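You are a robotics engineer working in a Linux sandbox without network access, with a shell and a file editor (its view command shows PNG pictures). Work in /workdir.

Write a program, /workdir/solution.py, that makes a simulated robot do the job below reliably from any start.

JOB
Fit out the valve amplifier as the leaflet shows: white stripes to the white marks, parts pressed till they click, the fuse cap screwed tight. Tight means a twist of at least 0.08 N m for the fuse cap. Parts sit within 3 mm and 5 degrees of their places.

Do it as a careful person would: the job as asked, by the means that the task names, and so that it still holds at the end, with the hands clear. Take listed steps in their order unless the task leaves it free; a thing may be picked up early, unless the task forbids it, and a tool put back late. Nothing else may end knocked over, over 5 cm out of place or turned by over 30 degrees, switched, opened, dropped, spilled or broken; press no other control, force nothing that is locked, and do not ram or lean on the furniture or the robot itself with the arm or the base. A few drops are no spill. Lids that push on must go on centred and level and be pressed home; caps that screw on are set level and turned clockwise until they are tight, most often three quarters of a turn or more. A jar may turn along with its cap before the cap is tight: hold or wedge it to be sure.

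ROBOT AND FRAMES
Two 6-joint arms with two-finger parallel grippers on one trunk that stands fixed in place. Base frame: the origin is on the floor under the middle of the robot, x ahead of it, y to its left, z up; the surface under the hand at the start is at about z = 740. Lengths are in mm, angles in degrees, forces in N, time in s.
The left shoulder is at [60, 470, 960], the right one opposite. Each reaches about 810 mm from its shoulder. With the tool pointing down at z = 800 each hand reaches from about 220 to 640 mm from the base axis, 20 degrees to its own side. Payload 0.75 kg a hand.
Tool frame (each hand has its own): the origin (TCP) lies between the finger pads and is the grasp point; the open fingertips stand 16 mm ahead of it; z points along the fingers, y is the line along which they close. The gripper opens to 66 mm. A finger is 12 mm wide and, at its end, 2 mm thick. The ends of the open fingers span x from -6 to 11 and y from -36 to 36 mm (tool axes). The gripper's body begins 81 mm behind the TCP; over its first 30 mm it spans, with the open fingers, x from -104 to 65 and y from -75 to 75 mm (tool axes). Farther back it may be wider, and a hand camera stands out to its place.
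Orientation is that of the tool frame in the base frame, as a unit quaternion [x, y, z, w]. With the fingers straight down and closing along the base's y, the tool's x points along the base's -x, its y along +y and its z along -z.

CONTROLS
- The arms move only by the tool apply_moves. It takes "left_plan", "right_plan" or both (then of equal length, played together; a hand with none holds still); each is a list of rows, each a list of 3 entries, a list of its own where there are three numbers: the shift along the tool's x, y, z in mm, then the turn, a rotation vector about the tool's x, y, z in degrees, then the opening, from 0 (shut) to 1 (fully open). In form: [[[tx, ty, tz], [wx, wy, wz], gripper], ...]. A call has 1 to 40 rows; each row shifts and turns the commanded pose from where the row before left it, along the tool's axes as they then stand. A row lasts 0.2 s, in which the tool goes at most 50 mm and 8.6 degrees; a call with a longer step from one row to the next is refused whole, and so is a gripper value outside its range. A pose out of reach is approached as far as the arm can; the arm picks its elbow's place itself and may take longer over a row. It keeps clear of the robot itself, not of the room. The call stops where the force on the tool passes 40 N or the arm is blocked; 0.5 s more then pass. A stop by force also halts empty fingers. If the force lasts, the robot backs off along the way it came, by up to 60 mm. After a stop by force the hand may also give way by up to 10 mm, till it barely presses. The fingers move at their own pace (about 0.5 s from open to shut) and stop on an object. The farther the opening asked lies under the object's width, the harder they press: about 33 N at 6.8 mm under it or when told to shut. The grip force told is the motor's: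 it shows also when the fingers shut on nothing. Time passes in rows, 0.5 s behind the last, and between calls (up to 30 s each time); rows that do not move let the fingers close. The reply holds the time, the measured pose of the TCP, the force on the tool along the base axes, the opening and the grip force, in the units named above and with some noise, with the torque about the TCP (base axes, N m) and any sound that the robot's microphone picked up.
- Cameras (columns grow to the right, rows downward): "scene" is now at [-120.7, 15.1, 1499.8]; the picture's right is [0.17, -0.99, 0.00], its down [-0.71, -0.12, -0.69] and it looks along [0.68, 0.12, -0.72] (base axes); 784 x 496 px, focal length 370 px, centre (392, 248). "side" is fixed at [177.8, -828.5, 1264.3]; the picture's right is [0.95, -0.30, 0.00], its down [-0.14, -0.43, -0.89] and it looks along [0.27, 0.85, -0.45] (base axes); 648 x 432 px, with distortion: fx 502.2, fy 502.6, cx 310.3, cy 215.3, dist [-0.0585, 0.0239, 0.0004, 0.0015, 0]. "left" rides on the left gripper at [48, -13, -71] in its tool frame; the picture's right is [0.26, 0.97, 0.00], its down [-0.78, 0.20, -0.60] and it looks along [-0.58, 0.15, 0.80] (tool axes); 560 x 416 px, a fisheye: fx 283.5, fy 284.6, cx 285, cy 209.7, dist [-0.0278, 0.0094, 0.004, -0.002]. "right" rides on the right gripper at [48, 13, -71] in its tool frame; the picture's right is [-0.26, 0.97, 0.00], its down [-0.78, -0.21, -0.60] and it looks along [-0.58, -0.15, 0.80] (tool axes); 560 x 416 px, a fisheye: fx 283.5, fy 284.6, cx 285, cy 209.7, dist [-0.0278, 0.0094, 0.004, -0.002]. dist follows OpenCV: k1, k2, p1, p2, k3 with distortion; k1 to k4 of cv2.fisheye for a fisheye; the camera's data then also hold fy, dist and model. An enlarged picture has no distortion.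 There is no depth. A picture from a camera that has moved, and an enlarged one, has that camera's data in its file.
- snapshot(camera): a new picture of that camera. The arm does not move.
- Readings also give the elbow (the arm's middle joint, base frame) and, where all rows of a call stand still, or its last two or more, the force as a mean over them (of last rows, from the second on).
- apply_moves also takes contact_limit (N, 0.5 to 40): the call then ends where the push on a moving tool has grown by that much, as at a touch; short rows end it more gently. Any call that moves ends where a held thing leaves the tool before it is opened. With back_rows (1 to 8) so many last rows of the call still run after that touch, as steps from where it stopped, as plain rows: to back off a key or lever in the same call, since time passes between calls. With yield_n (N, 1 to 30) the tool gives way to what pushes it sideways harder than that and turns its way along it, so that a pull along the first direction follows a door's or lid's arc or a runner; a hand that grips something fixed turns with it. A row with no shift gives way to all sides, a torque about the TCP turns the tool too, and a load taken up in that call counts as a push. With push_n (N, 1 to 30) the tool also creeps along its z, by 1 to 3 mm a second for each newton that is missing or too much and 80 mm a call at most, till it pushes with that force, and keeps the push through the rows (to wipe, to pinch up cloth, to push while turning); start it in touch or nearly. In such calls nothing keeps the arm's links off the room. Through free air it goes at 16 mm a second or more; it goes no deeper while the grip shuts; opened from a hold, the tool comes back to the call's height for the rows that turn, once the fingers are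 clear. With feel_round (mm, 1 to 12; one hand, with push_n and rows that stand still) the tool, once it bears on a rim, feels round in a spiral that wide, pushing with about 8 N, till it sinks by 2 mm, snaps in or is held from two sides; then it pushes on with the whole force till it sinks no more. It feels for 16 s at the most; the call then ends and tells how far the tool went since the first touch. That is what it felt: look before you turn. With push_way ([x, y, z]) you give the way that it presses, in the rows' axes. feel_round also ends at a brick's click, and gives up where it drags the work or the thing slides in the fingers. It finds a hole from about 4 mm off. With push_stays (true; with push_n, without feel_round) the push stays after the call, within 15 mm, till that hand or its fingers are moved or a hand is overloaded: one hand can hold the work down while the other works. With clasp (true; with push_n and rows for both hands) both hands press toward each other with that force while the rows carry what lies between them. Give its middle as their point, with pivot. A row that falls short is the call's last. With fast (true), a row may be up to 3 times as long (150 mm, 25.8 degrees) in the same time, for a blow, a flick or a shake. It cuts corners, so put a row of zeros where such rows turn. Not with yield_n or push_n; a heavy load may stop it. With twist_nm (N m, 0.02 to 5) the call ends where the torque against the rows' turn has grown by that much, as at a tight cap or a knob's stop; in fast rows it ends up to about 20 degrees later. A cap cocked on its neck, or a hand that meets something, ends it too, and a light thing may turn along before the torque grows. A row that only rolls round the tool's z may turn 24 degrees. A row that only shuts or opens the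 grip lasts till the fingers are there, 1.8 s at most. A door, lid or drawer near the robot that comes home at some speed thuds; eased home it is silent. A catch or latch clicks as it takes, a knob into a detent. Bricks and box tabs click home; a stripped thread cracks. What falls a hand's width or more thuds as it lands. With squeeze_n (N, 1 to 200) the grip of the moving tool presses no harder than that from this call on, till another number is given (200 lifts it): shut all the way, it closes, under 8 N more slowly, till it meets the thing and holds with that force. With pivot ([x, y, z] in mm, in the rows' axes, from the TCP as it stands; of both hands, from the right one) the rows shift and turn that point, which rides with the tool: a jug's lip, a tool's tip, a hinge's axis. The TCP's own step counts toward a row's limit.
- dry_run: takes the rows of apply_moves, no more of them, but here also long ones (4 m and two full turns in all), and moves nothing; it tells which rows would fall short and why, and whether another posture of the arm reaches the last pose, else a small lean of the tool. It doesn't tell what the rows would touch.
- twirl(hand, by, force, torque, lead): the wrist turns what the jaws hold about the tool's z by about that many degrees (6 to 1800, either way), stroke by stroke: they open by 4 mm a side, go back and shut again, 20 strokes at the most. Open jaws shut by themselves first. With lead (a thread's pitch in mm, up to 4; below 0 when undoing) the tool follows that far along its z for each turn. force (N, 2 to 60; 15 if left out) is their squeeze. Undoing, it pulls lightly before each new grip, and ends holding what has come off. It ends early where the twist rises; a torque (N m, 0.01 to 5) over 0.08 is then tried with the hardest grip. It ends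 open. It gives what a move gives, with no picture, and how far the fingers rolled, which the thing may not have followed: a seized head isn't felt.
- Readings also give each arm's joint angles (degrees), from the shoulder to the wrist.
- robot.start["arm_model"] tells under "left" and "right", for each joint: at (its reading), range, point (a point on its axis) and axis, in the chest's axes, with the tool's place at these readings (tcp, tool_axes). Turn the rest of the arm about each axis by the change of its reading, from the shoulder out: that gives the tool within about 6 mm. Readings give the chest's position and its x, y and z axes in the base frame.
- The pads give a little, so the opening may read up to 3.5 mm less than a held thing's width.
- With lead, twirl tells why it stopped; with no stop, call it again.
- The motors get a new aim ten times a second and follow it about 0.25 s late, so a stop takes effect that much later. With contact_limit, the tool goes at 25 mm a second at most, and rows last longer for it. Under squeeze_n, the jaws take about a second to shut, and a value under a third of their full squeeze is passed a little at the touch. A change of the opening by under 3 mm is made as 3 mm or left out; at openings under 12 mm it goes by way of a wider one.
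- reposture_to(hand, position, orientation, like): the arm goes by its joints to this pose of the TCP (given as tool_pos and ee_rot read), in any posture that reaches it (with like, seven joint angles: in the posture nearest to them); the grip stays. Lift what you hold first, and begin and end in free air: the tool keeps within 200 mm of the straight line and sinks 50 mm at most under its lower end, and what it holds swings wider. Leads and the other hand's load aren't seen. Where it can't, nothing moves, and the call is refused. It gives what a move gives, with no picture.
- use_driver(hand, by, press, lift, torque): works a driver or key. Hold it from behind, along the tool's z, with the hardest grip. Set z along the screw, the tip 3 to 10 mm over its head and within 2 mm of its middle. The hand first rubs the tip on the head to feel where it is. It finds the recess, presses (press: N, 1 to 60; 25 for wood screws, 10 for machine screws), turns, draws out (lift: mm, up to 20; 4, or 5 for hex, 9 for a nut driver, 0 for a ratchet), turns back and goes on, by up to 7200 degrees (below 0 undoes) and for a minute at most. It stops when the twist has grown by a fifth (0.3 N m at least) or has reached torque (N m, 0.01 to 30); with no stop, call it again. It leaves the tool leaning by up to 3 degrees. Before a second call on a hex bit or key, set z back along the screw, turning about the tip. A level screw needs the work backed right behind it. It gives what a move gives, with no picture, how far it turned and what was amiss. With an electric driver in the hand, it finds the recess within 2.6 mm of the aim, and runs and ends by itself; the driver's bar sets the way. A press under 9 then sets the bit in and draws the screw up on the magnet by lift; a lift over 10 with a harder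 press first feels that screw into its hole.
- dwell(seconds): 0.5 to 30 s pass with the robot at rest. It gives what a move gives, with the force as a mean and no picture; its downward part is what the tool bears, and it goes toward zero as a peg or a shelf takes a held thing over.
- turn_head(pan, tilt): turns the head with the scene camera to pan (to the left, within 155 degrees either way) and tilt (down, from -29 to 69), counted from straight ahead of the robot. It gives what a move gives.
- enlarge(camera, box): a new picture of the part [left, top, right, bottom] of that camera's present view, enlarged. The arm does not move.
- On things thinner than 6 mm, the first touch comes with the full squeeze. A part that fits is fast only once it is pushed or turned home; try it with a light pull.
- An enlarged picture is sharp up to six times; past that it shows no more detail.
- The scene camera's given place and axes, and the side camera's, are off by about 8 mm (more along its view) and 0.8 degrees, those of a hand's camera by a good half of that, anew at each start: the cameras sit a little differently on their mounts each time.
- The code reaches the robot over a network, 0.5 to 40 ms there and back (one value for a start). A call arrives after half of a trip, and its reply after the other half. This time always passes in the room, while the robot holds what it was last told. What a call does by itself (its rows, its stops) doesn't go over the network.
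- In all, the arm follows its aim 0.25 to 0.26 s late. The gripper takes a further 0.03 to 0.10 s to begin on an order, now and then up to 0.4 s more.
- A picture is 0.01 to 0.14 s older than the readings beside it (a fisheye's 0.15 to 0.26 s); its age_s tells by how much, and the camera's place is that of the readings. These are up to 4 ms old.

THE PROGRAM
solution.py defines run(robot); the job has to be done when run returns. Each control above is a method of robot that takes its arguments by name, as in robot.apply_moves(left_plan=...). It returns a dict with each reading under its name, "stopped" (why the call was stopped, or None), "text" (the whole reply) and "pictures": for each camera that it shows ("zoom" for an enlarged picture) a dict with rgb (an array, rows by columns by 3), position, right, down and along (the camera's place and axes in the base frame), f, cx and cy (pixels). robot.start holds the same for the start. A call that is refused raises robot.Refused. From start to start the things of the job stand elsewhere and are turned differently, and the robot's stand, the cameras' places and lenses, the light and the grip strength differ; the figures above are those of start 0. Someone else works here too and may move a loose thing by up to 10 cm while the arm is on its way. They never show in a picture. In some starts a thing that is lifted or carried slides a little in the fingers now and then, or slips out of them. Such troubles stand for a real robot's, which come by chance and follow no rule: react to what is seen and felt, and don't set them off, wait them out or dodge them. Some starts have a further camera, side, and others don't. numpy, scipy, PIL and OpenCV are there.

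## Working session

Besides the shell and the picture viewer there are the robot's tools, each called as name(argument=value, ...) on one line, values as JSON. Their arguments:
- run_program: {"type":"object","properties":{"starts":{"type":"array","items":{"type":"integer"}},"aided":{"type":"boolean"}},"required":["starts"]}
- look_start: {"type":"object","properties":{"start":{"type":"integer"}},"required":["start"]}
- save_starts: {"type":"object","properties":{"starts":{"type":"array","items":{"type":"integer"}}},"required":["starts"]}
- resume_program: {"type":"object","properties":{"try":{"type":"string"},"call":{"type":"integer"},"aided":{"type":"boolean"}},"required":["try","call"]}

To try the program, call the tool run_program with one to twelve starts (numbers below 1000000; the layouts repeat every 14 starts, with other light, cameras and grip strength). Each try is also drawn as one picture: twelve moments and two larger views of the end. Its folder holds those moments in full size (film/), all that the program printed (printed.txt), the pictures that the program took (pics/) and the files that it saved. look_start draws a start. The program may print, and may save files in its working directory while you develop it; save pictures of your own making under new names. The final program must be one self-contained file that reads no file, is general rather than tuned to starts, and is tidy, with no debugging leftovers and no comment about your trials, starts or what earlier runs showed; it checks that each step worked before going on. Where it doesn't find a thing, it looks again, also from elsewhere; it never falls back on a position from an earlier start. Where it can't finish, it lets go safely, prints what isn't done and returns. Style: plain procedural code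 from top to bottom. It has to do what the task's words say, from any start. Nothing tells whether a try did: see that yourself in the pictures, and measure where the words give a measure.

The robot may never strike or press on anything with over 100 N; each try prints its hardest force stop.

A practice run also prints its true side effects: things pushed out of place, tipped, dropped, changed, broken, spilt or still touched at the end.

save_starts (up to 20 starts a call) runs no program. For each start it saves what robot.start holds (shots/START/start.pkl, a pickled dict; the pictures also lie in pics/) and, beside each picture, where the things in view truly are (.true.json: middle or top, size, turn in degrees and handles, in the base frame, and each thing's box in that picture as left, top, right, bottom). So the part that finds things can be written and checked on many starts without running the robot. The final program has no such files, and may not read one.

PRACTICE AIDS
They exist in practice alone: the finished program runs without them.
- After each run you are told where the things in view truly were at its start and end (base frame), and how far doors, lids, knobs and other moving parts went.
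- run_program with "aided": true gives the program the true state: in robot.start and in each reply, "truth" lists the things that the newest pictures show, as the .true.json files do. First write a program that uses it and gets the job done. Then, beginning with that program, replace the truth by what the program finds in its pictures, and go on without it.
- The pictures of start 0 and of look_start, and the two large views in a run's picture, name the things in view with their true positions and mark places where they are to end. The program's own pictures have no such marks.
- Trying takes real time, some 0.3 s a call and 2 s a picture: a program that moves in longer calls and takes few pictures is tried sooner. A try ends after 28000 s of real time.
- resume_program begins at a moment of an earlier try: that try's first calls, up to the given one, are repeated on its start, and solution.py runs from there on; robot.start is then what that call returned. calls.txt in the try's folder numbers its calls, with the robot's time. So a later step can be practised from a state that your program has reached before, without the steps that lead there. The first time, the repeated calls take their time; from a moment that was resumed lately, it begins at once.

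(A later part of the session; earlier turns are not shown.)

```bash
cd /workdir; cat src/50_find.py src/55_room.py src/65_start.py
```

```text
# ---------------------------------------------------------------------------------------------
# Finding the parts
# ---------------------------------------------------------------------------------------------
def plan_view(views, low, high, scale=4 / 3):
    """Pictures taken from one place, joined and redrawn as a camera there sees the table that looks
    straight down; low and high are the corners (x, y) and scale the pixels to a millimetre."""
    eye = views[0].camera[:3, 3]
    size = np.round((np.array(high) - low) * scale).astype(int)
    picture = {"f": scale * (eye[2] - LYING), "cx": (eye[0] - low[0]) * scale, "cy": (high[1] - eye[1]) * scale}
    grid = np.stack(np.meshgrid(low[0] + (np.arange(size[0]) + 0.5) / scale,
                                high[1] - (np.arange(size[1]) + 0.5) / scale, [LYING]), -1)[:, :, 0]
    total, weights = np.zeros(grid.shape, np.float32), np.zeros(grid.shape[:2], np.float32)
    for view in views:
        pixels = project(view, grid)
        weight = np.clip(np.minimum(pixels, view.size - pixels).min(-1) / 20, 1e-4, 1)
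        total += sample(view.raw, pixels) * weight[..., None]
        weights += weight
    plan = view_of({**picture, "rgb": total / weights[..., None]}, frame(eye) @ rx(180))
    plan.free = (weights > 0.05).astype(np.float32)
    cover_up(plan, views[0].covers)
    return plan


def cover_up(plan, solids):
    """Leave the solids' places in a plan view, with their edges, out of the search."""
    for solid in solids:
        if (solid.points[:, 2] < plan.camera[2, 3] - 20).all():
            corners = cv2.convexHull(np.round(project(plan, solid.points)).astype(np.int32))
            cv2.fillConvexPoly(plan.free, corners, 0)
            cv2.polylines(plan.free, [corners], True, 0, 4)


def soft(value, zero, one):
    return np.clip((value - zero) / (one - zero), 0, 1)


def disc(radius):
    return cv2.getStructuringElement(cv2.MORPH_ELLIPSE, (2 * radius + 1, 2 * radius + 1))


def colours(view):
    """For each colour that the parts have, how much (0 to 1) each pixel is of it."""
    if "colours" not in view.maps:
        r, g, b = np.log(view.rgb + 8).transpose(2, 0, 1)
        light = view.rgb.mean(2) / np.percentile(view.rgb[::4, ::4].mean(2), 60)
        green, blue = soft(g - np.maximum(r, b), 0.06, 0.2), soft(b - np.maximum(r, g), 0.25, 0.5)
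        plain = soft(np.maximum(np.maximum(r, g), b) - np.minimum(np.minimum(r, g), b), 0.45, 0.28)
        grey = plain * (1 - green)
        smooth = cv2.GaussianBlur(g, (0, 0), 2)
        shaded = soft(np.hypot(*np.gradient(smooth)), 0.002, 0.007)
        view.maps["colours"] = {
            "blue": blue, "yellow": soft(np.minimum(r, g) - b, 0.6, 0.9) * soft(r - g, 0.55, 0.4),
            "rust": soft(r - g, 0.35, 0.6) * soft(g - b, 0, 0.18), "dark": soft(light, 0.68, 0.45) * grey,
            "grey": grey * soft(light, 0.4, 0.6), "glass": plain * soft(light, 1, 0.8) * soft(light, 0.25, 0.4),
            "shaded": cv2.blur(shaded, (5, 5)), "pale": grey * soft(light, 1.2, 1.45), "green": green,
            "mark": cv2.dilate(soft(cv2.morphologyEx(b, cv2.MORPH_TOPHAT, disc(3)), 0.15, 0.35) * plain, disc(9))}
    return view.maps["colours"]


def paint_points(kind, T, eye):
    """For each of the part's colours, points in its middle that should show it."""
    across = unit(np.cross(T[:3, 2], eye - T[:3, 3]))
    return [(colour, np.array([T[:3, 3] + z * T[:3, 2] + s * half * across
                               for z in np.linspace(z0, z1, 5) for s in (-1, 0, 1)]))
            for colour, z0, z1, half in kind.paint]


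def paint_score(plan, kind, T):
    score = 1
    for colour, points in paint_points(kind, T, plan.camera[:3, 3]):
        pixels = project(plan, points)
        seen = inside(plan, pixels) * sample(plan.free, pixels)
        score *= 0.1 + 0.9 * (sample(colours(plan)[colour], pixels) @ seen) / max(seen.sum(), 5)
    return score ** (1 / len(kind.paint))


def resting(kind, stance, x, y, yaw):
    """The pose of a part whose middle is over x, y."""
    if stance == "lying":
        return shift(x, y, MAT + 0.95 * kind.radius) @ rz(yaw) @ ry(90) @ shift(z=-kind.height / 2)
    return shift(x, y, MAT + 1.15 * kind.pins) @ rz(yaw)


def slid_sum(layers, cells, weights, rows, columns, border):
    """The weighted sum of the layers' values at the cells, for every shift in rows and columns."""
    total = np.zeros((len(rows), len(columns)), np.float32)
    for layer, (i, j), weight in zip(layers, np.clip(cells, -border, border) + border, weights):
        total += weight * layer[rows[0] + j:rows[-1] + 1 + j, columns[0] + i:columns[-1] + 1 + i]
    return total


def rough_places(plan, kind, stance, count, cell=4, border=60):
    """The likeliest poses of a part in a plan view, by sliding its outline and colours over it."""
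    eye = plan.camera[:3, 3]
    shrink = lambda image: np.pad(cv2.blur(image, (cell, cell))[cell // 2::cell, cell // 2::cell], border)
    free = shrink(plan.free)
    edges = np.pad(edge_maps(plan, cell), [(0, 0)] + [(border - 1, border - 1)] * 2) * free + 0.1 * (1 - free)
    paints = {colour: shrink(colours(plan)[colour] * plan.free) for colour, *_ in kind.paint}
    height, width = np.array(edges.shape[1:]) - 2 * border
    blocks = lambda n: np.array_split(np.arange(n), int(n * cell / (0.22 * plan.f)) + 1)
    yaws = range(0, 360, 10) if stance == "lying" else range(0, 180, 10) if kind is COVER else [0]
    score = np.zeros((len(yaws), height, width), np.float32)
    whole = Record(**{**vars(plan), "free": None, "size": plan.size + 2000, "centre": plan.centre + 1000})
    level = carry(resting(kind, stance, 0, 0, 0), Z * kind.height / 2)[2]
    for rows, columns in itertools.product(blocks(height), blocks(width)):
        pixel = np.array([columns.mean(), rows.mean()]) * cell + cell // 2
        around = np.s_[rows[0] + border - 15:rows[-1] + border + 15, columns[0] + border - 15:columns[-1] + border + 15]
        if any((layer[around] > 0.4).sum() < 3 for layer in paints.values()):
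            continue
        for k, yaw in enumerate(yaws):
            T = resting(kind, stance, *on_level(plan, pixel, level)[:2], yaw)
            to_cells = lambda pixels: np.round((pixels - pixel) / cell).astype(int)
            traced = trace(whole, kind.outline, T, np.zeros((1, 6)))
            edge = slid_sum([edges[i] for i in edge_layers(traced)], to_cells(traced.pixels - 1000),
                            traced.weight / traced.weight.sum(), rows, columns, border)
            for colour, points in paint_points(kind, T, eye):
                edge = edge * (0.1 + slid_sum([paints[colour]] * 15, to_cells(project(plan, points)), [0.06] * 15,
                                              rows, columns, border)) ** (1 / len(kind.paint))
            score[k, rows[0]:rows[-1] + 1, columns[0]:columns[-1] + 1] = edge
    places = []
    for _ in range(count):
        k, j, i = np.unravel_index(score.argmax(), score.shape)
        if score[k, j, i] > 0.02:
            x, y, _ = on_level(plan, np.array([i, j]) * cell + cell // 2, level)
            places.append(resting(kind, stance, x, y, yaws[k]))
        score[np.arange(k - 3, k + 4) % len(yaws), max(j - 4, 0):j + 5, max(i - 4, 0):i + 5] = -1
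    return places


def middle_of(kind, T):
    return carry(T, Z * kind.height / 2)


def leeway(kind, stance, T, slide, rise, swing=7):
    """How a part at rest may differ from the pose T."""
    middle = middle_of(kind, T)
    if stance == "lying":
        return freedom(frame(middle) @ rz(heading(T[:3, 2])), (slide, slide, rise), (0, 6, swing))
    lean = 5 if kind.pins or kind is FUSE else 0
    return freedom(frame(middle), (slide, slide, rise), (lean, lean, swing * (kind is COVER)))


def floor_under(point):
    return MAT if any((np.abs(carry(inv(T), point)[:2]) < (160, 140)).all() for T in world.trays) else TABLE


def matched(plan, kind, stance, T, tries=0):
    """The part as it fits the plan view near T, with a score of 0 to 1."""
    eye = plan.camera[:3, 3]
    ray = middle_of(kind, T) - eye
    T = shift(*ray * (floor_under(middle_of(kind, T)) - MAT) / ray[2]) @ T
    found = fit([plan], kind.outline, T, leeway(kind, stance, T, 4, 2.5 if stance == "lying" else 1.2), tries)
    whole = kind.outline(carry(inv(found.pose), eye))[:, 9].sum()
    score = min(found.score, found.support / (0.6 * whole)) * paint_score(plan, kind, found.pose)
    return Record(kind=kind, stance=stance, pose=found.pose, score=score)


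def solids_of(part):
    return placed(part.pose, part.kind.solids)


def overlaps(part, others):
    axis = carry(part.pose, np.outer(np.linspace(0.15, 0.85, 6) * part.kind.height, Z))
    return any(depth_outside(solids_of(other)[0], axis).min() < 0.3 * part.kind.radius for other in others)


def candidates(plan, kind, count):
    """Parts of a kind that the plan view may show, the likeliest first."""
    found = []
    for stance in ("lying", "standing") if kind in LONG else ("standing",):
        places = rough_places(plan, kind, stance, count)
        if stance == "standing" and kind.pins:
            places = [T for T in places if norm(world.stands[0][:, :2] - T[:2, 3], axis=1).min() < 25]
        if kind is FUSE:
            places = [resting(kind, stance, *world.stands[1][0, :2], 0)]
        quick = sorted([(matched(plan, kind, stance, T), T) for T in places], key=lambda pair: -pair[0].score)
        found += [part for part, _ in quick]
        found += [matched(plan, kind, stance, T, 4) for part, T in quick[:count // 2] if part.score > 0.1]
    return sorted(found, key=lambda part: -part.score)


def largest_patch(mask):
    """The pixels of the largest patch in a mask."""
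    count, labels, sizes, _ = cv2.connectedComponentsWithStats(mask.astype(np.uint8))
    if count < 2:
        raise Trouble("a thing is not in view")
    return np.argwhere(labels == 1 + sizes[1:, 4].argmax())[:, ::-1]


def find_trays(plan):
    """The two trays and their ring stands."""
    mat = cv2.morphologyEx((colours(plan)["green"] > 0.5).astype(np.uint8), cv2.MORPH_OPEN, disc(9))
    mat = cv2.morphologyEx(mat, cv2.MORPH_CLOSE, disc(16))
    left = np.arange(len(mat))[:, None] < project(plan, world.chassis[:3, 3])[1]
    trays = []
    for half, stands, former in ((left, STANDS, world.trays[:1]), (~left, FUSE_STAND, world.trays[1:])):
        (x, y), _, turn = cv2.minAreaRect(on_level(plan, largest_patch(mat * half)[::7], MAT)[:, :2].astype(np.float32))
        edges = tray_edges(stands)
        guesses = [shift(x, y, MAT) @ rz(turn + quarter) for quarter in (0, 90, 180, 270)] + former
        found = [fit([plan], lambda eye: edges, T, freedom(T, (6, 6, 0), (0, 0, 2))) for T in guesses]
        trays.append(max(found, key=lambda f: f.support).pose)
    world.trays, world.stands, world.tray_solids = trays, [], []
    for T, stands in zip(trays, (STANDS, FUSE_STAND)):
        world.stands.append(carry(T, [(x, y, 0) for x, y, *_ in stands]))
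        solids = placed(T, TRAY_SOLIDS + [drum(r, 0, h, (x, y)) for x, y, r, _, h in stands])
        world.tray_solids += solids
        cover_up(plan, solids[1:5] + solids[5:] * (stands is STANDS))


def find_parts(plan, wanted):
    """The loose parts (so many of each kind) in a plan view."""
    parts = []
    for kind in SEARCH_ORDER:
        own = []
        for part in candidates(plan, kind, 6 + 3 * wanted.count(kind)) if kind in wanted else []:
            taken = parts + own + [other for other in world.refuted if other.kind is kind]
            if len(own) < wanted.count(kind) and part.score > 0.2 and not overlaps(part, taken):
                own.append(part)
        cover_up(plan, [solids_of(part)[0] for part in own])
        parts += own
    return parts


# ---------------------------------------------------------------------------------------------
# Keeping clear. What is on the table is a map of heights, also kept grown by several margins.
# ---------------------------------------------------------------------------------------------
MAP_CORNER, MAP_SIZE = np.array([100, -700]), np.array([850, 1450])
MARGINS = (0, 1, 2, 3, 5, 8, 12, 20)
PALM_POINTS = {hand: np.vstack([skin(hull(s.points + 5 * np.sign(s.points - s.middle)), 20) for s in PALM[hand]])
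               for hand in HANDS}
FINGER_POINTS = np.array([(x, y, z) for z in (16.5, 13, 9, 4, -2, -9, -17, -26, -36, -48, -60)
                          for sizes in [[np.interp(-z, -FINGER[:, 0], column) for column in FINGER.T]]
                          for x in np.linspace(*sizes[1:3], 3) for y in sizes[3:]])
HOME = {hand: posture(hand, shift(270, -SIDE[hand] * 500, 1030) @ rz(SIDE[hand] * 10) @ DOWN) for hand in HANDS}


def chassis_solids():
    return placed(world.chassis, CHASSIS_SOLIDS + [solid for part in world.fitted for solid in solids_of(part)])


def map_room(*left_out):
    """Draw the maps of heights anew, without some loose parts."""
    top = np.full(MAP_SIZE, TABLE, np.float32)
    loose = [solid for part in world.loose if part not in left_out for solid in solids_of(part)]
    for solid in chassis_solids() + world.tray_solids + world.backdrop + loose:
        low, high = (np.clip(corner[:2] - MAP_CORNER + extra, 0, MAP_SIZE).astype(int)
                     for corner, extra in ((solid.points.min(0), 0), (solid.points.max(0), 2)))
        x, y = (np.arange(low[i], high[i]) + MAP_CORNER[i] for i in (0, 1))
        a, b, c, d = solid.planes.T
        c = np.where(np.abs(c) < 1e-6, 1e-6, c)
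        levels = -(x[:, None, None] * a + y[:, None] * b + d) / c
        above, below = levels[..., c > 0].min(-1), levels[..., c < 0].max(-1)
        patch = top[low[0]:high[0], low[1]:high[1]]
        patch[:] = np.maximum(patch, np.where(above >= below, above, 0))
    world.heights = [top]
    for margin in range(1, MARGINS[-1] + 1):
        top = cv2.dilate(top, disc(1) if margin % 2 else np.ones((3, 3), np.uint8)) + np.float32(0.4)
        world.heights += [top] if margin in MARGINS else []


def clearance(points):
    """For each set of points, the widest margin that it keeps, or minus how deep it sinks in."""
    cells = np.clip(np.round(points[..., :2] - MAP_CORNER).astype(int), 0, MAP_SIZE - 1)
    cells, z = cells[..., 0] * MAP_SIZE[1] + cells[..., 1], points[..., 2]
    room = np.minimum((z - world.heights[0].ravel()[cells]).min(-1), 0)
    for margin, heights in zip(MARGINS[1:], world.heights[1:]):
        free = room >= 0
        room[free] = np.where((z[free] > heights.ravel()[cells[free]]).all(-1), margin, room[free])
    return room


def crowding(room):
    """The cost of so small a clearance."""
    return np.interp(room, [-12, -4, 0, 1, 2, 3, 5, 8], [60, 16, 5, 3, 1.8, 1, 0.3, 0])


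def hand_points(hand, width):
    finger = FINGER_POINTS + [0, width / 2, 0]
    return np.vstack([finger, finger * [1, -1, 1], PALM_POINTS[hand]])


def arm_points(hand, q, width, load=None):
    """Points of the hand, of what it holds and round the forearm."""
    frames = links(hand, q)
    held = [carry(frames[-1] @ load.pose, load.kind.points)] if load else []
    return np.vstack([carry(frames[-1], hand_points(hand, width)), *held, carry(frames[2] @ ry(90), FOREARM_POINTS)])


FOREARM_POINTS = np.vstack([ring_points(42, z, 8) for z in range(0, 340, 30)])


def arm_solids(hand, q, width, load=None):
    T = forward(hand, q)
    return hand_solids(hand, T, width) + forearm_solids(hand, q) + (placed(T, solids_of(load)) if load else [])


def way_is_free(hand, corners, width, load, others):
    """Whether the arm keeps clear of the table's things, the trunk and some other solids along the way."""
    path = np.vstack([corners[0], paced(hand, corners, 20, 5)])
    points = np.array([arm_points(hand, q, width, load) for q in path])
    travelled = np.r_[0, np.cumsum(norm(np.diff(points[:, :len(FINGER_POINTS)], axis=0), axis=2).max(1))]
    away = np.array([travelled, travelled[-1] - travelled])
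    for kept, wanted in ((clearance(points), 20), (gap(points[:, ::2], others), 35)):
        if (kept < np.minimum((kept[[0, -1], None] + 0.1 * away - 4).min(0), wanted)).any():
            return False
    ahead = points[:, :-len(FOREARM_POINTS), 0].min(1)
    return ahead.min() > min(60, ahead[0] - 5, ahead[-1] - 5)


def raised(hand, q, height):
    """The posture with the tool so much higher, and nearer to the shoulder if need be."""
    T = shift(z=height) @ forward(hand, q)
    inward = unit((SHOULDER[hand] - T[:3, 3]) * [1, 1, 0])
    found = posture(hand, np.array([shift(*inward * d) @ T for d in range(0, 100, 10)]))
    return next((p for p in found if np.abs(p - q).max() < 70), q)


def travel(hand, goal, rest=1):
    """Take the arm to a posture by a free way."""
    start, arm, other = joints(hand), arms[hand], arms[OTHER[hand]]
    others = arm_solids(OTHER[hand], joints(OTHER[hand]), other.width, other.load)
    ways = [[raised(hand, start, a), raised(hand, goal, b)] for a, b in
            ((0, 0), (50, 0), (0, 50), (60, 60), (120, 50), (50, 120), (130, 130), (200, 200))]
    ways += [[raised(hand, start, a), HOME[hand], raised(hand, goal, a)] for a in (0, 70, 150)]
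    chance = np.random.default_rng(0)
    for height in np.tile([0, 70, 140], 25):
        via = (start + goal) / 2 + chance.normal(size=6) * [25, 20, 20, 35, 20, 50]
        via = np.clip(via, LOWEST + [9, 9, 30, 9, 14, 9], HIGHEST - 9)
        ways.append([raised(hand, start, height), via, raised(hand, goal, height)])
    for way in ways:
        if way_is_free(hand, [start, *way, goal], arm.width, arm.load, others):
            return follow({hand: paced(hand, [start, *way, goal])}, rest)
    raise Trouble("there is no free way for the arm")


def park(*hands):
    for hand in hands:
        if np.abs(joints(hand) - HOME[hand]).max() > 5:
            travel(hand, HOME[hand])


def withdraw(hand, height=40):
    """Take the hand straight up, or else back, as far as it reaches."""
    T = tool(hand)
    for goal in (shift(z=height) @ T, shift(z=height / 2) @ T @ shift(z=-height / 2), T @ shift(z=-height)):
        if np.abs(posture(hand, goal, 1) - joints(hand)).max() < 50:
            return straight(hand, goal, 10, 0)


# ---------------------------------------------------------------------------------------------
# Getting the lie of the land
# ---------------------------------------------------------------------------------------------
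FOOTPRINT = np.array([(x, y, 0) for x in (-152, 152) for y in (-100, 100)], float)


def begin(robot):
    state.robot, state.heard, state.lenses = robot, "", robot.start["pictures"]
    world.fitted, world.loose, world.refuted, world.trays = [], [], [], []
    for hand in HANDS:
        arms[hand] = Record(offsets=np.zeros(7), mount=MOUNT[hand], trim=np.zeros((2, 6)), opening=OPENING, load=None)
    note(robot.start)
    for hand in HANDS:
        reset_aim(hand)
    follow({hand: paced(hand, [joints(hand), HOME[hand]]) for hand in HANDS})
    note(robot.turn_head(pan=2, tilt=47))
    state.head = told_pose(robot.snapshot(camera="scene")["pictures"]["scene"])


def way_to_go(T, goal):
    return norm(carry(goal, FOOTPRINT) - carry(T, FOOTPRINT), axis=1).max()


def chassis_view(camera, T, points=FOOTPRINT * 1.15):
    view = look(camera, carry(T, points))
    view.covers += [solid for part in world.fitted for solid in placed(T, solids_of(part))]
    return view


def find_chassis():
    """Find the chassis anywhere on the table with the scene camera."""
    view = look("scene", np.array([(x, y, DECK) for x in (230, 760) for y in (-170, 280)]))
    r, g, b = view.rgb.transpose(2, 0, 1)
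    red = ((r > 1.7 * g) & (r > 1.7 * b) & (r > 60) & (g < 1.35 * b + 8)).astype(np.uint8)
    red = cv2.morphologyEx(cv2.morphologyEx(red, cv2.MORPH_OPEN, disc(1)), cv2.MORPH_CLOSE, disc(4))
    (x, y), _, turn = cv2.minAreaRect(on_level(view, largest_patch(red), DECK)[:, :2].astype(np.float32))
    view, found = look("scene", ball(np.array([x + 15, y, DECK]), 210)[[0, 1, 3, 4]]), []
    covers = view.covers
    for T in [shift(x + 15, y, DECK) @ rz(turn + quarter) for quarter in (0, 90, 180, 270)]:
        view.covers = covers + [solid for part in world.fitted for solid in placed(T, solids_of(part))]
        found.append(fit([view], chassis_outline, T, freedom(T, (10, 10, 0), (0, 0, 2)), 4, 2))
    best = max(found, key=lambda f: f.support)
    if best.score < 0.3:
        raise Trouble("the chassis is not in view")
    world.chassis = best.pose
    return view


def check_chassis():
    """Look where the chassis is now; tell by how much it has moved."""
    before = world.chassis
    found = fit([chassis_view("scene", before)], chassis_outline, before, freedom(before, (6, 6, 0), (0, 0, 2)), 4)
    world.chassis = found.pose
    if found.score < 0.4:
        park(*HANDS)
        find_chassis()
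    return way_to_go(before, world.chassis)


def aimed(hand, point, tilt, roll, side):
    """The tool's pose at a point, leaning away from the shoulder."""
    return shift(*point) @ rz(heading(point - SHOULDER[hand])) @ ry(-tilt) @ rx(side) @ DOWN @ rz(roll)


def calibrate():
    """Find the joints' offsets and the cameras' places from pictures of the fingers and the chassis."""
    first = camera_sighting(find_chassis(), chassis_outline, world.chassis, 8, 0.7, 4)
    state.first_chassis, state.sightings, state.calibration = world.chassis, [], np.zeros(29)
    for hand in HANDS:
        for opening in (30, OPENING):
            edges = finger_edges(grip(hand, opening))
            view = look(hand, carry(tool(hand), [(10, -48, 16), (10, 48, 16), (-20, 0, -20), (22, 0, 16)]))
            view.covers = []
            state.sightings.append((hand, None, camera_sighting(view, lambda eye: edges, tool(hand), 4.5, 0.4, 8)))
            solve_calibration()
        for tilt, roll, side, far in ((25, 0, 0, 170), (25, 130, 0, 190), (50, 20, 25, 190), (15, -130, 0, 190),
                                      (40, -30, -30, 150)):
            T = aimed(hand, world.chassis[:3, 3] - [30, SIDE[hand] * 30, 0], tilt, roll, side) @ shift(-25, 0, -far)
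            inward = unit(SHOULDER[hand] - T[:3, 3]) * [1, 1, 0]
            postures = posture(hand, np.array([shift(*inward * d) @ T for d in range(0, 300, 10)]))
            for q in postures[postures[:, 4] > 10][:1]:
                follow({hand: paced(hand, [joints(hand), q])}, 2)
                seen = camera_sighting(chassis_view(hand, world.chassis), chassis_outline, world.chassis, 8, 2.5, 6)
                if seen.score > 0.45:
                    state.sightings.append((hand, arms[hand].motors, seen))
                misfits = solve_calibration()
        follow({hand: paced(hand, [joints(hand), HOME[hand]])})
    seen = camera_sighting(chassis_view("scene", world.chassis), chassis_outline, world.chassis, 8, 0.7, 4)
    if seen.score < 0.4 or way_to_go(inv(first.camera), inv(seen.camera)) > 5 or len(misfits) < 11:
        raise Trouble("the chassis did not stay in view")
    state.head = world.chassis @ seen.camera


def wanted_kinds():
    kinds = [job.kind for job in JOBS if job not in world.fitted]
    for arm in arms.values():
        if arm.load:
            kinds.remove(arm.load.kind)
    return kinds


def survey():
    """Look the whole table over for the trays, the leaflet and the parts that are still to be fitted."""
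    park(*HANDS)
    tiles = [look("scene", np.array([(x, y, LYING) for x in xs for y in ys]))
             for xs in ((240, 540), (510, 830)) for ys in ((200, 570), (-130, 240), (-470, -90))]
    tiles[0].covers += chassis_solids()
    plan = plan_view(tiles, (220, -520), (860, 620))
    find_trays(plan)
    paper = on_level(plan, largest_patch(cv2.erode(colours(plan)["pale"], disc(4)) > 0.5)[::5], TABLE)
    world.backdrop = []
    if paper[:, 0].min() > 680:
        world.backdrop = [hull(np.vstack([paper, paper + [150, 0, 0], paper + [150, 0, 300], paper + [60, 0, 300]]) - 6 * X)]
    world.loose = find_parts(plan, wanted_kinds())
    map_room()


def search(kind):
    """Look for a part that the scene camera does not show with the hands' cameras, patch by patch."""
    side = 1 if kind.pins or kind is SCREEN else -1
    patches = [(x, side * y) for y in (230, 430, 0, -230, -430) for x in (620, 380)]
    for x, y in patches:
        hand = "left" if y > 0 else "right"
        spots = np.array([aimed(hand, np.array([x, y, LYING]), tilt, roll, 0) @ shift(-25, 0, -250)
                          for tilt in range(0, 60, 10) for roll in (0, 180)])
        spots = np.array([along(C[:3, 3], [x, y, LYING] - C[:3, 3], C[:3, 0]) for C in spots @ arms[hand].mount])
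        postures = posture(hand, spots @ inv(arms[hand].mount))
        cost = strain(postures) + (spots[:, 2, 2] + 1) * 10
        if not np.isfinite(cost.min()):
            continue
        park(OTHER[hand])
        travel(hand, postures[cost.argmin()], 2)
        view = look(hand, ball(np.array([x, y, LYING]), 170)[[0, 1, 3, 4]])
        view.covers += chassis_solids() + [solids_of(part)[0] for part in world.loose]
        world.loose += find_parts(plan_view([view], (x - 180, y - 170), (x + 180, y + 170)), [kind])
        if any(part.kind is kind for part in world.loose):
            return map_room()
    world.refuted = []
    raise Trouble(f"the {kind.name} is not to be seen")
```

```bash
cd /workdir; cat src/60_plan.py src/70_slide.py src/90_run.py
```

```text
# ---------------------------------------------------------------------------------------------
# Choosing grasps. A grasp is the tool's pose in a part's frame, with the pads on the part's axis
# at some height, tilted from "straight down the axis" about the line along which they close.
# ---------------------------------------------------------------------------------------------
# For each kind: the height of the grasp that fits it, those that leave room for that grasp, and others.
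GRIPS = {LARGE: (62, (36, 30, 11), (44, 53, 62)), BROWN: (57, (32, 27, 11), (41, 50, 60)),
         SMALL: (45, (18, 13, 8), (25, 33, 42)), CAPACITOR: (47, (20, 13), (28, 37, 46)),
         SCREEN: (62, (38, 33, 43), (22, 54)), GREY_KNOB: (12.5,), BLACK_KNOB: (12.5,), CAP: (15,), COVER: (40,),
         FUSE: (31,)}
SPINS = {COVER: (0, 180), **{kind: range(0, 360, 30) for kind in (CAPACITOR, SCREEN, CAP, FUSE)}}


def width_at(kind, height):
    return 2 * np.interp(height, *np.array(kind.profile).T[::-1])


def grasps(heights, tilts, turns, depths=(8,)):
    """Rows of height, tilt, turn and depth (of the part's axis along the tool's z), and their poses."""
    poses = (np.array([shift(z=h) for h in heights])[:, None, None, None]
             @ np.array([rz(turn) for turn in turns])[:, None]
             @ np.array([ry(tilt) @ DOWN for tilt in tilts])[:, None, None]
             @ np.array([shift(-PAD[0], 0, -depth) for depth in depths]))
    return np.array(list(itertools.product(heights, tilts, turns, depths)), float), poses.reshape(-1, 4, 4)


def pose_costs(hand, poses, width, ways):
    """The cost of working at each of the tool's poses, which it comes to and leaves by the ways (shifts)."""
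    q = posture(hand, poses)
    cost = strain(q)
    for way in ways:
        far = posture(hand, way(poses), 2)
        cost[~(np.abs(far - q).max(-1) < 60)] = np.inf
    able = np.isfinite(cost)
    if able.any():
        cost[able] += crowding(clearance(carry(poses[able], hand_points(hand, width))))
    return cost


def best_pose(hand, poses, extra, width, ways):
    """The index and the cost of the cheapest of the poses, each of which costs so much extra."""
    least = extra + strain(posture(hand, poses))
    order, best = np.argsort(least)[:(least < 40).sum()], (0, np.inf)
    for first in range(0, len(order), 400):
        batch = order[first:first + 400]
        if least[batch[0]] >= best[1]:
            break
        cost = extra[batch] + pose_costs(hand, poses[batch], width, ways)
        best = min(best, (batch[cost.argmin()], cost.min()), key=lambda pair: pair[1])
    return best


def lifted(height):
    return lambda poses: shift(z=height) @ poses


def backed(distance):
    return lambda poses: poses @ shift(z=-distance)


def seat_costs(hand, job, holds):
    """The cost of fitting a job's part with each of the grasps."""
    width = width_at(job.kind, GRIPS[job.kind][0]) + 7
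    tilt = atan2(holds[:, 2, 0], -holds[:, 2, 2])
    cost = pose_costs(hand, world.chassis @ job.pose @ holds, width, [lifted(job.rims[0] + 25)])
    return cost + (tilt / 18) ** 2 + np.maximum(tilt, 0) / 10 + np.where(np.abs(tilt) > 56, np.inf, 0)


def seat_grasps(hand, job):
    """The grasps with which a hand can fit a job's part, and their costs, cheapest first."""
    _, holds = grasps([GRIPS[job.kind][0]], range(-48, 49, 6), (90, 270) if job.kind is COVER else range(0, 360, 15))
    cost = seat_costs(hand, job, holds)
    order = np.argsort(cost)[:(cost < 15).sum()]
    return holds[order], cost[order]


def spun(kind, holds):
    """For each grasp, all that are as good as it on a part that looks the same when turned."""
    return np.array([rz(spin) for spin in SPINS.get(kind, [0])]) @ holds[:, None]


def cheapest(options):
    return min((option for option in options if option.cost < 40), key=lambda option: option.cost, default=None)


def pick_options(hand, part, holds, extra, width, aside=0, **more):
    """The best of the grasps (which cost so much extra and lie so far aside) with the fingers opened more and less."""
    poses, options = part.pose @ holds, []
    extra = extra + np.nan_to_num(np.abs(posture(hand, poses) - joints(hand)).max(-1)) / 250
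    for room in (12, 7) if len(holds) else ():
        opening = min(width + room, OPENING)
        tight = np.interp(room / 2 - np.abs(aside), (-2.5, 0.5, 3.5, 6), (7, 2.5, 0.7, 0))
        i, cost = best_pose(hand, poses, extra + tight, opening, [backed(25), lifted(30)])
        options.append(Record(hand=hand, part=part, hold=holds[i], cost=cost, opening=opening, width=width, **more))
    return options


def leaning(kind, holds, cost):
    """The grasps, and for the cover, which tips into line as the fingers shut, those that lean sideways."""
    leans = np.array([0, -6, 6, -12, 12] if kind is COVER else [0])
    tips = np.array([shift(*PAD) @ rx(lean) @ shift(*-PAD) for lean in leans])
    return (holds[:, None] @ tips).reshape(-1, 4, 4), (cost[:, None] + np.abs(leans) / 3).ravel()


def picks_to_fit(hand, part, seats):
    """Picks of a standing part with the grasps (and their costs) by which the hand can fit it."""
    holds, cost = spun(part.kind, seats[0][:80]), seats[1][:80]
    holds, cost = leaning(part.kind, holds.reshape(-1, 4, 4), np.repeat(cost, holds.shape[1]))
    return pick_options(hand, part, holds, cost, width_at(part.kind, GRIPS[part.kind][0]), fits=True)


def picks_to_move(hand, part):
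    """Picks of any part that is only to be set down elsewhere."""
    if part.kind in LONG:
        return picks_across(hand, part, 0)
    height = GRIPS[part.kind][0]
    rows, holds = grasps([height], range(-48, 49, 6), (90, 270) if part.kind is COVER else range(0, 360, 15))
    holds, cost = leaning(part.kind, holds, ((rows[:, 1] + 24) / 18) ** 2)
    return pick_options(hand, part, holds, cost, width_at(part.kind, height), fits=False)


def picks_across(hand, part, again=7):
    """Picks of a long part across its body; again: the cost of one that leaves the other hand no room at its top."""
    up, lying = heading(part.pose[2, :3]), part.stance == "lying"
    tilts = [s * tilt for tilt in range(40, 141, 10) for s in (-1, 1)]
    turns = [up + side + flip for side in range(-51, 52, 3) for flip in (0, 180)] if lying else range(0, 360, 20)
    asides = np.array([0, -3, 3, -6, 6] if lying else [0])
    nudges = np.array([rz(up) @ shift(y=aside) @ rz(-up) for aside in asides])
    _, low, high = GRIPS[part.kind]
    options = []
    for rank, height in enumerate(low + high):
        rows, holds = grasps([height], tilts, turns, (6, 10, 13))
        poses = part.pose @ holds
        tilt, slope = np.abs(rows[:, 1]), 90 - acos(np.abs(poses[:, 2, 1]))
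        passable = (height in low) & (tilt > 75) & ((tilt < 105) | (part.kind is not SCREEN))
        extra = (((tilt - 95) / 35) ** 2 + (slope / 22) ** 2 + np.interp(rows[:, 3], (6, 10, 13), (0, 0.4, 2))
                 + again * ~passable + 0.3 * rank)
        able = (poses[:, 2, 2] < -0.3) & np.isfinite(strain(posture(hand, poses, 0)))
        options += pick_options(hand, part, (nudges[:, None] @ holds[able]).reshape(-1, 4, 4),
                                np.tile(extra[able], len(asides)), width_at(part.kind, height),
                                np.repeat(asides, able.sum()), fits=False)
    return options


def best_pick(parts, choose, *left_out):
    """The cheapest way to pick up one of the parts; choose(hand, part) tells the ways there are."""
    options = []
    for part in parts:
        map_room(part, *left_out)
        options += [option for hand in HANDS for option in choose(hand, part)]
    map_room()
    return cheapest(options)


def best_push(hand, part, way):
    """The pose from which shut fingertips best push a lying part sideways by a shift, and its cost."""
    middle, radius = middle_of(part.kind, part.pose), width_at(part.kind, part.kind.height / 2) / 2
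    rows = np.array(list(itertools.product((0, 15, 30), range(0, 60, 10), range(0, 360, 30), (-20, 0, 20))))
    poses = np.array([aimed(hand, middle - (radius * cos(rise) + 3) * unit(way) + radius * sin(rise) * Z, *lean)
                      for rise, *lean in rows]) @ shift(*-TIP)
    map_room(part)
    later = pose_costs(hand, shift(*way) @ poses, 0, [lifted(30)])
    later += 3 * crowding(clearance(carry(shift(*way + 3 * Z) @ part.pose, part.kind.points)[None]))
    map_room()
    i, cost = best_pose(hand, poses, later / 2 + rows[:, 0] / 30, 0, [lifted(25), backed(25)])
    return poses[i], cost


def free_rests(kind, keep_off):
    """Poses in which a part can rest on the table or a mat with room round it."""
    edges = np.vstack([carry(T, TRAY_SOLIDS[0].points) for T in world.trays])[:, 1]
    places = np.array([shift(x, y, floor_under((x, y, 0))) for x in range(290, 640, 25)
                       for y in np.arange(edges.min() + 50, edges.max() - 50, 25)])
    stance = shift(z=kind.radius) @ ry(90) @ shift(z=-kind.height / 2) if kind in LONG else np.eye(4)
    rests = (places[:, None] @ np.array([rz(yaw) @ stance for yaw in range(0, 360, 30)])).reshape(-1, 4, 4)
    ground = carry(rests, kind.points[::2])
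    ground[..., 2] = np.repeat(places[:, 2, 3], 12)[:, None] + 10
    free = clearance(ground) >= 20
    for solid in keep_off:
        free[free] = gap(ground[free], [solid]) > 15
    return rests[free]


def best_rest(hand, job, keep_off):
    """Where the hand had best set its load down: if for a job, where a hand can pick it up and fit it."""
    load = arms[hand].load
    rests = free_rests(load.kind, keep_off)
    extra = norm(rests[:, :2, 3] - tool(hand)[:2, 3], axis=1) / 200
    if load.kind in LONG:
        on_table = rests[:, 2, 3] < TABLE + load.kind.radius + 1
        extra += 4 * on_table + np.maximum(norm(rests[:, :2, 3] - SHOULDER[hand][:2], axis=1) - 500, 0) / 30
        slants = np.array([0, 20, 35, 50])        # held by its top, it is let down foot first
        tips = [shift(load.kind.radius, 0, -load.kind.pins / 2) @ ry(-slant) @ shift(-load.kind.radius, 0, load.kind.pins / 2)
                @ rz(spin - heading(load.pose[2, :3])) for slant in slants for spin in (0, 180)]
        rests, extra = (rests[:, None] @ tips).reshape(-1, 4, 4), (extra[:, None] + np.repeat(slants, 2) / 5).ravel()
    elif job:
        later = np.full(len(rests), np.inf)
        for taker in HANDS:
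            holds, costs = seat_grasps(taker, job)
            spare = grasps(GRIPS[job.kind], range(-48, 1, 6), [90])[1]      # to move it once more
            holds, costs = np.vstack([holds, spare]), np.r_[costs, np.full(len(spare), costs.min(initial=50) + 12)]
            for i in np.unique(holds[:, 2, 0].round(2), return_index=True)[1]:
                cost = pose_costs(taker, rests @ holds[i], min(load.width + 12, OPENING), [backed(25), lifted(30)])
                later = np.minimum(later, cost + costs[i])
        extra += np.minimum(later, 25)
    i, cost = best_pose(hand, rests @ inv(load.pose), extra, min(load.width + 12, OPENING), [lifted(30)])
    if cost > 40:
        raise Trouble(f"there is no place for the {load.kind.name}")
    return rests[i]


ORIENTATIONS = np.array([frame((0, 0, 0), R) for R in Rotation.random(1500, random_state=1).as_matrix()])


def hands_apart(giver, relative, way_in, opening):
    """The least gap between the hands while one comes to a pose in the other's frame and the other backs off."""
    width = arms[giver].width
    taker = hand_points(OTHER[giver], opening)
    coming = np.array([shift(*way_in * d) @ relative for d in (0, 20, 45)])
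    staying = np.array([shift(z=d) @ relative for d in (0, 20, 45)])
    return min(gap(carry(coming, taker), hand_solids(giver, np.eye(4), width)).min(),
               gap(carry(staying, taker), hand_solids(giver, np.eye(4), width + 12)).min())


def meeting(giver, relative, way_in, target):
    """The best pose of the giver's tool for a handover after which the other arm goes to a posture."""
    taker, load = OTHER[giver], arms[giver].load
    middle = middle_of(load.kind, load.pose)
    places = np.array([shift(x, y, z) for x in (330, 420) for y in (-60, 40, 140) for z in (1010, 1090)])
    poses = (places[:, None] @ ORIENTATIONS @ shift(*-middle)).reshape(-1, 4, 4)
    poses = poses[np.isfinite(strain(posture(giver, poses)))]
    cost, close, apart = 0, {}, {}
    for hand, here, off, near in ((giver, poses, poses @ shift(z=-60), joints(giver)),
                                  (taker, poses @ relative, poses @ shift(*way_in * 55) @ relative, target)):
        q, far = close[hand], apart[hand] = posture(hand, here), posture(hand, off)
        cost = cost + strain(q) + strain(far) + np.nan_to_num((np.abs(q - near) + 3 * np.abs(q - far)).max(-1)) / 120
    for i in np.argsort(cost)[:min(25, (cost < 12).sum())]:
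        points = {hand: arm_points(hand, close[hand][i], OPENING, arms[hand].load) for hand in HANDS}
        solids = {hand: arm_solids(hand, close[hand][i], OPENING) + placed(poses[i], solids_of(load)) for hand in HANDS}
        if all(clearance(points[hand][None] - 25 * Z)[0] >= 20 and points[hand][:, 0].min() > 60
               and gap(points[hand], forearm_solids(OTHER[hand], close[OTHER[hand]][i])) > 30
               and way_is_free(hand, [apart[hand][i], HOME[hand]], OPENING, None, solids[OTHER[hand]]) for hand in HANDS):
            return poses[i], cost[i]
    return None, np.inf


def plan_handover(giver, job):
    """The best way to pass the held part into a grasp with which the other hand can fit it."""
    taker, load = OTHER[giver], arms[giver].load
    width = width_at(job.kind, GRIPS[job.kind][0])
    opening, way_in, options = min(width + 14, OPENING), load.pose[:3, 2], []
    for hold, seat_cost in zip(*seat_grasps(taker, job)):
        if options and (len(options) > 7 or seat_cost > cheapest(options).cost - 1):
            break
        variants = [(hands_apart(giver, load.pose @ variant, way_in, opening), variant)
                    for variant in spun(job.kind, hold[None])[0]]
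        for room, variant in sorted(variants, key=lambda pair: -pair[0])[:3]:
            if room > 1.5:
                pose, cost = meeting(giver, load.pose @ variant, way_in, posture(taker, world.chassis @ job.pose @ hold))
                if pose is not None:
                    options.append(Record(pose=pose, hold=variant, opening=opening, width=width,
                                          cost=seat_cost + cost + crowding(room)))
    return cheapest(options)


# ---------------------------------------------------------------------------------------------
# Drawing the chassis up to where the hands can work on it from above
# ---------------------------------------------------------------------------------------------
HANDLES = ([((x, y), max(height - 4.5, 11.5), 2 * radius, range(0, 360, 15)) for x, y, radius, height, _ in SOCKETS]
           + [(TRANSFORMER, 26, 50, (90, 270)), (FUSE_HOLDER, 14, 18, range(0, 360, 15))])   # place, height, width, turns


def chassis_goal():
    """Square to the table's front edge, between the trays, with the fuse holder right under a hand."""
    yaw = heading(world.chassis[:3, 0])
    yaw += np.clip(90 * round(yaw / 90) - yaw, -15, 15)
    corners = carry(rz(yaw), FOOTPRINT)
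    left, right = (carry(T, TRAY_SOLIDS[0].points)[:, 1] for T in world.trays)
    low, high = right.max() + 16 - corners[:, 1].min(), left.min() - 16 - corners[:, 1].max()
    places = [shift(242 - corners[:, 0].min(), y, DECK) @ rz(yaw)
              for y in np.linspace(min(low, (low + high) / 2), max(high, (low + high) / 2), 30)]
    reach = lambda T: min(norm(carry(T, (*FUSE_HOLDER, 0))[:2] - SHOULDER[hand][:2]) for hand in HANDS)
    return min(places, key=lambda T: abs(T[1, 3] - 25) + 5 * max(reach(T) - 583, 0))


def handle_options(hand, goal):
    """For each of the chassis' stout features, a hand's best grasps for sliding it to the goal."""
    pull, options = unit(goal[:3, 3] - world.chassis[:3, 3]), []
    for place, height, width, turns in HANDLES:
        rows, holds = grasps([height], range(-56, 57, 8), turns)
        holds = shift(*place) @ holds
        poses = world.chassis @ holds
        cost = (pose_costs(hand, poses, width + 12, [backed(40), lambda T: between(world.chassis, goal, 0.5) @ holds])
                + strain(posture(hand, goal @ holds)) + (rows[:, 1] / 45) ** 2 + 2 * (1 - (poses[:, :3, 1] @ pull) ** 2))
        options += [Record(hold=holds[i], cost=cost[i], width=width, point=carry(poses[i], PAD))
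                    for i in np.argsort(cost)[:12:2] if cost[i] < 20]
    return options


def choose_handles(goal):
    """Two grasps, well apart, that share the pull about evenly."""
    pull, pairs = unit(goal[:3, 3] - world.chassis[:3, 3]), []
    for a, b in itertools.product(*(handle_options(hand, goal) for hand in HANDS)):
        span = b.point - a.point
        if norm(span) > 110:
            couple = np.cross((a.point + b.point) / 2 - world.chassis[:3, 3], pull)[2] / norm(span)
            pairs.append((a.cost + b.cost + 8 * abs(couple) + 400 / norm(span), a, b))
    for _, *pair in sorted(pairs, key=lambda entry: entry[0])[:150]:
        left, right = (posture(hand, world.chassis @ handle.hold) for hand, handle in zip(HANDS, pair))
        if gap(arm_points("left", left, OPENING), arm_solids("right", right, OPENING)) > 30:
            return dict(zip(HANDS, pair))
    return None


def drag(goal):
    """With both hands on the chassis, pull it along by as much force as it turns out to take."""
    start = world.chassis
    holds = {hand: shift(z=-3) @ inv(start) @ tool(hand) for hand in HANDS}
    widths = {hand: arms[hand].width for hand in HANDS}
    first = here = np.array([carry(tool(hand), PAD) for hand in HANDS])
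    pulls = np.array([4 * unit(goal[:3, 3] - start[:3, 3])] * 2)
    for _ in range(35):
        left = way_to_go(world.chassis, goal)
        if left < 8 or any(abs(arms[hand].width - widths[hand]) > 4 for hand in HANDS):
            break
        want, plans = between(world.chassis, goal, min(1, 22 / left)), {}
        for hand, pull in zip(HANDS, pulls):
            path = line(hand, world.chassis @ holds[hand], want @ holds[hand], 8)
            plans[hand] = rows_along(hand, path, [jacobian(hand, q, PAD)[:, :3] @ pull for q in path])
        play(plans, 0)
        wanted = carry(want @ inv(world.chassis), here)
        here = np.array([carry(tool(hand), PAD) for hand in HANDS])
        pulls += 0.11 * (wanted - here) * [1, 1, 0]
        pulls *= np.minimum(1, 24 / norm(pulls, axis=1))[:, None]
        turn = rz(heading(here[1] - here[0]) - heading(first[1] - first[0]))
        world.chassis = shift(*here.mean(0)[:2]) @ turn @ shift(*-first.mean(0)[:2]) @ start
    play({hand: rows_along(hand, line(hand, tool(hand), world.chassis @ holds[hand], 8)) for hand in HANDS})


def slide_chassis(goal):
    for _ in range(5):
        if way_to_go(world.chassis, goal) < 22:
            return
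        map_room()
        stops = (between(world.chassis, goal, share) for share in (1, 0.6, 0.3))
        stop, handles = next(((T, h) for T in stops for h in [choose_handles(T)] if h), (None, None))
        if not handles:
            raise Trouble("there is no hold on the chassis")
        for hand, handle in handles.items():
            arms[hand].opening = handle.width + 12
            travel(hand, posture(hand, world.chassis @ handle.hold @ shift(z=-40)))
            straight(hand, world.chassis @ handle.hold, 8)
            settle_at(hand, world.chassis @ handle.hold, PAD, 1.5)
        for hand in HANDS:
            grip(hand, 0)
        if all(arms[hand].width > handle.width - 6 for hand, handle in handles.items()):
            drag(stop)
        for hand, handle in handles.items():
            grip(hand, handle.width + 14)
        map_room()
        for hand in HANDS:
            withdraw(hand)
        park(*HANDS)
        check_chassis()


# ---------------------------------------------------------------------------------------------
# The job, in the leaflet's order: the part, its place, the height of its foot when it is home
# and the heights above that at which it has to pass a rim.
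# ---------------------------------------------------------------------------------------------
STEPS = ([(COVER, TRANSFORMER, 0, (51, 40)), (FUSE, FUSE_HOLDER, 0, (20,)), (CAP, FUSE_HOLDER, 12, (20,))]
         + [(CAPACITOR, place, 0, (12,)) for place in CLAMPS]
         + [(SMALL, socket[:2], 12.7, (10,)) for socket in SOCKETS[:2]] + [(BROWN, SOCKETS[4][:2], 17, (14,))]
         + [(SCREEN, socket[:2], 0, (69, 13)) for socket in SOCKETS[:2]]
         + [(LARGE, socket[:2], 17, (14,)) for socket in SOCKETS[2:4]]
         + [(kind, SHAFTS[i], 3, (13,)) for kind, i in ((BLACK_KNOB, 1), (GREY_KNOB, 0), (GREY_KNOB, 2))])
JOBS = [Record(kind=kind, pose=shift(*place, z), rims=rims, stop=6 * (kind is CAP), clicks=kind not in (COVER, FUSE, CAP))
        for kind, place, z, rims in STEPS]


def get_bearings():
    for attempt in range(3):
        try:
            calibrate()
            return survey()
        except Trouble as trouble:
            print(f"Trouble: {trouble}.")
            follow({hand: paced(hand, [joints(hand), HOME[hand]]) for hand in HANDS})
    raise Trouble("the chassis and its trays are not to be seen")


def clear_the_way(goal):
    """Move the parts that the chassis would push along."""
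    stand, way = (hull(np.vstack([carry(T, FOOTPRINT + z * Z) for T in poses for z in (50, -50)]))
                  for poses in ([world.chassis], [world.chassis, goal]))
    for part in list(world.loose):
        points = carry(part.pose, part.kind.points)
        if gap(points, [way]) < min(8, gap(points, [stand]) - 4) and best_pick([part], picks_to_move):
            set_down(pick_up([part], picks_to_move).hand, keep_off=[way])


def draw_up(tolerance):
    """Bring the chassis to where the hands can work on it, if it is farther off than that."""
    goal = chassis_goal()
    if way_to_go(world.chassis, goal) > tolerance:
        clear_hands()
        clear_the_way(goal)
        slide_chassis(goal)
        survey()


def clear_hands(keep=False):
    """Take the hands off whatever they are at and park them; they may keep a part that is ready to be fitted."""
    for hand, arm in arms.items():
        if not arm.load or arm.width < max(arm.load.width - 6, 1):
            arm.load = None
            grip(hand, arm.width + 12)
    for hand, arm in sorted(arms.items(), key=lambda item: item[1].load is not None):
        for _ in range(3):
            if clearance(arm_points(hand, joints(hand), arm.width, arm.load)[None])[0] < 12:
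                withdraw(hand, 35)
        if arm.load and not (keep and 0 < arm.load.tries < 3):
            set_down(hand)
        park(hand)


def persist(step, *arguments):
    """Do a step; after a trouble, clear the hands, look everything over and try again."""
    for attempt in range(8):
        try:
            if attempt:
                clear_hands(keep=True)
                moved = check_chassis()
                survey()
                if moved > 30 and step is not draw_up:
                    draw_up(60)
            return step(*arguments)
        except Trouble as trouble:
            print(f"Trouble: {trouble}.")
    raise Trouble("a step failed again and again")


def run(robot):
    undone = [f"the {job.kind.name} is not fitted" for job in JOBS]
    undone.insert(3, "the fuse cap is not screwed tight")
    try:
        begin(robot)
        get_bearings()
        persist(draw_up, 30)
        for job in JOBS:
            for step in [fit_part] + [tighten] * (job.kind is CAP):
                persist(step, job)
                undone.pop(0)
    except (Trouble, robot.Refused) as trouble:
        print(f"Giving up: {trouble}.")
    for _ in range(3):
        try:
            clear_hands()
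            break
        except (Trouble, robot.Refused) as trouble:
            print(f"Trouble: {trouble}.")
    print("Not done: " + "; ".join(undone) + "." if undone else "The amplifier is fitted out.")
```

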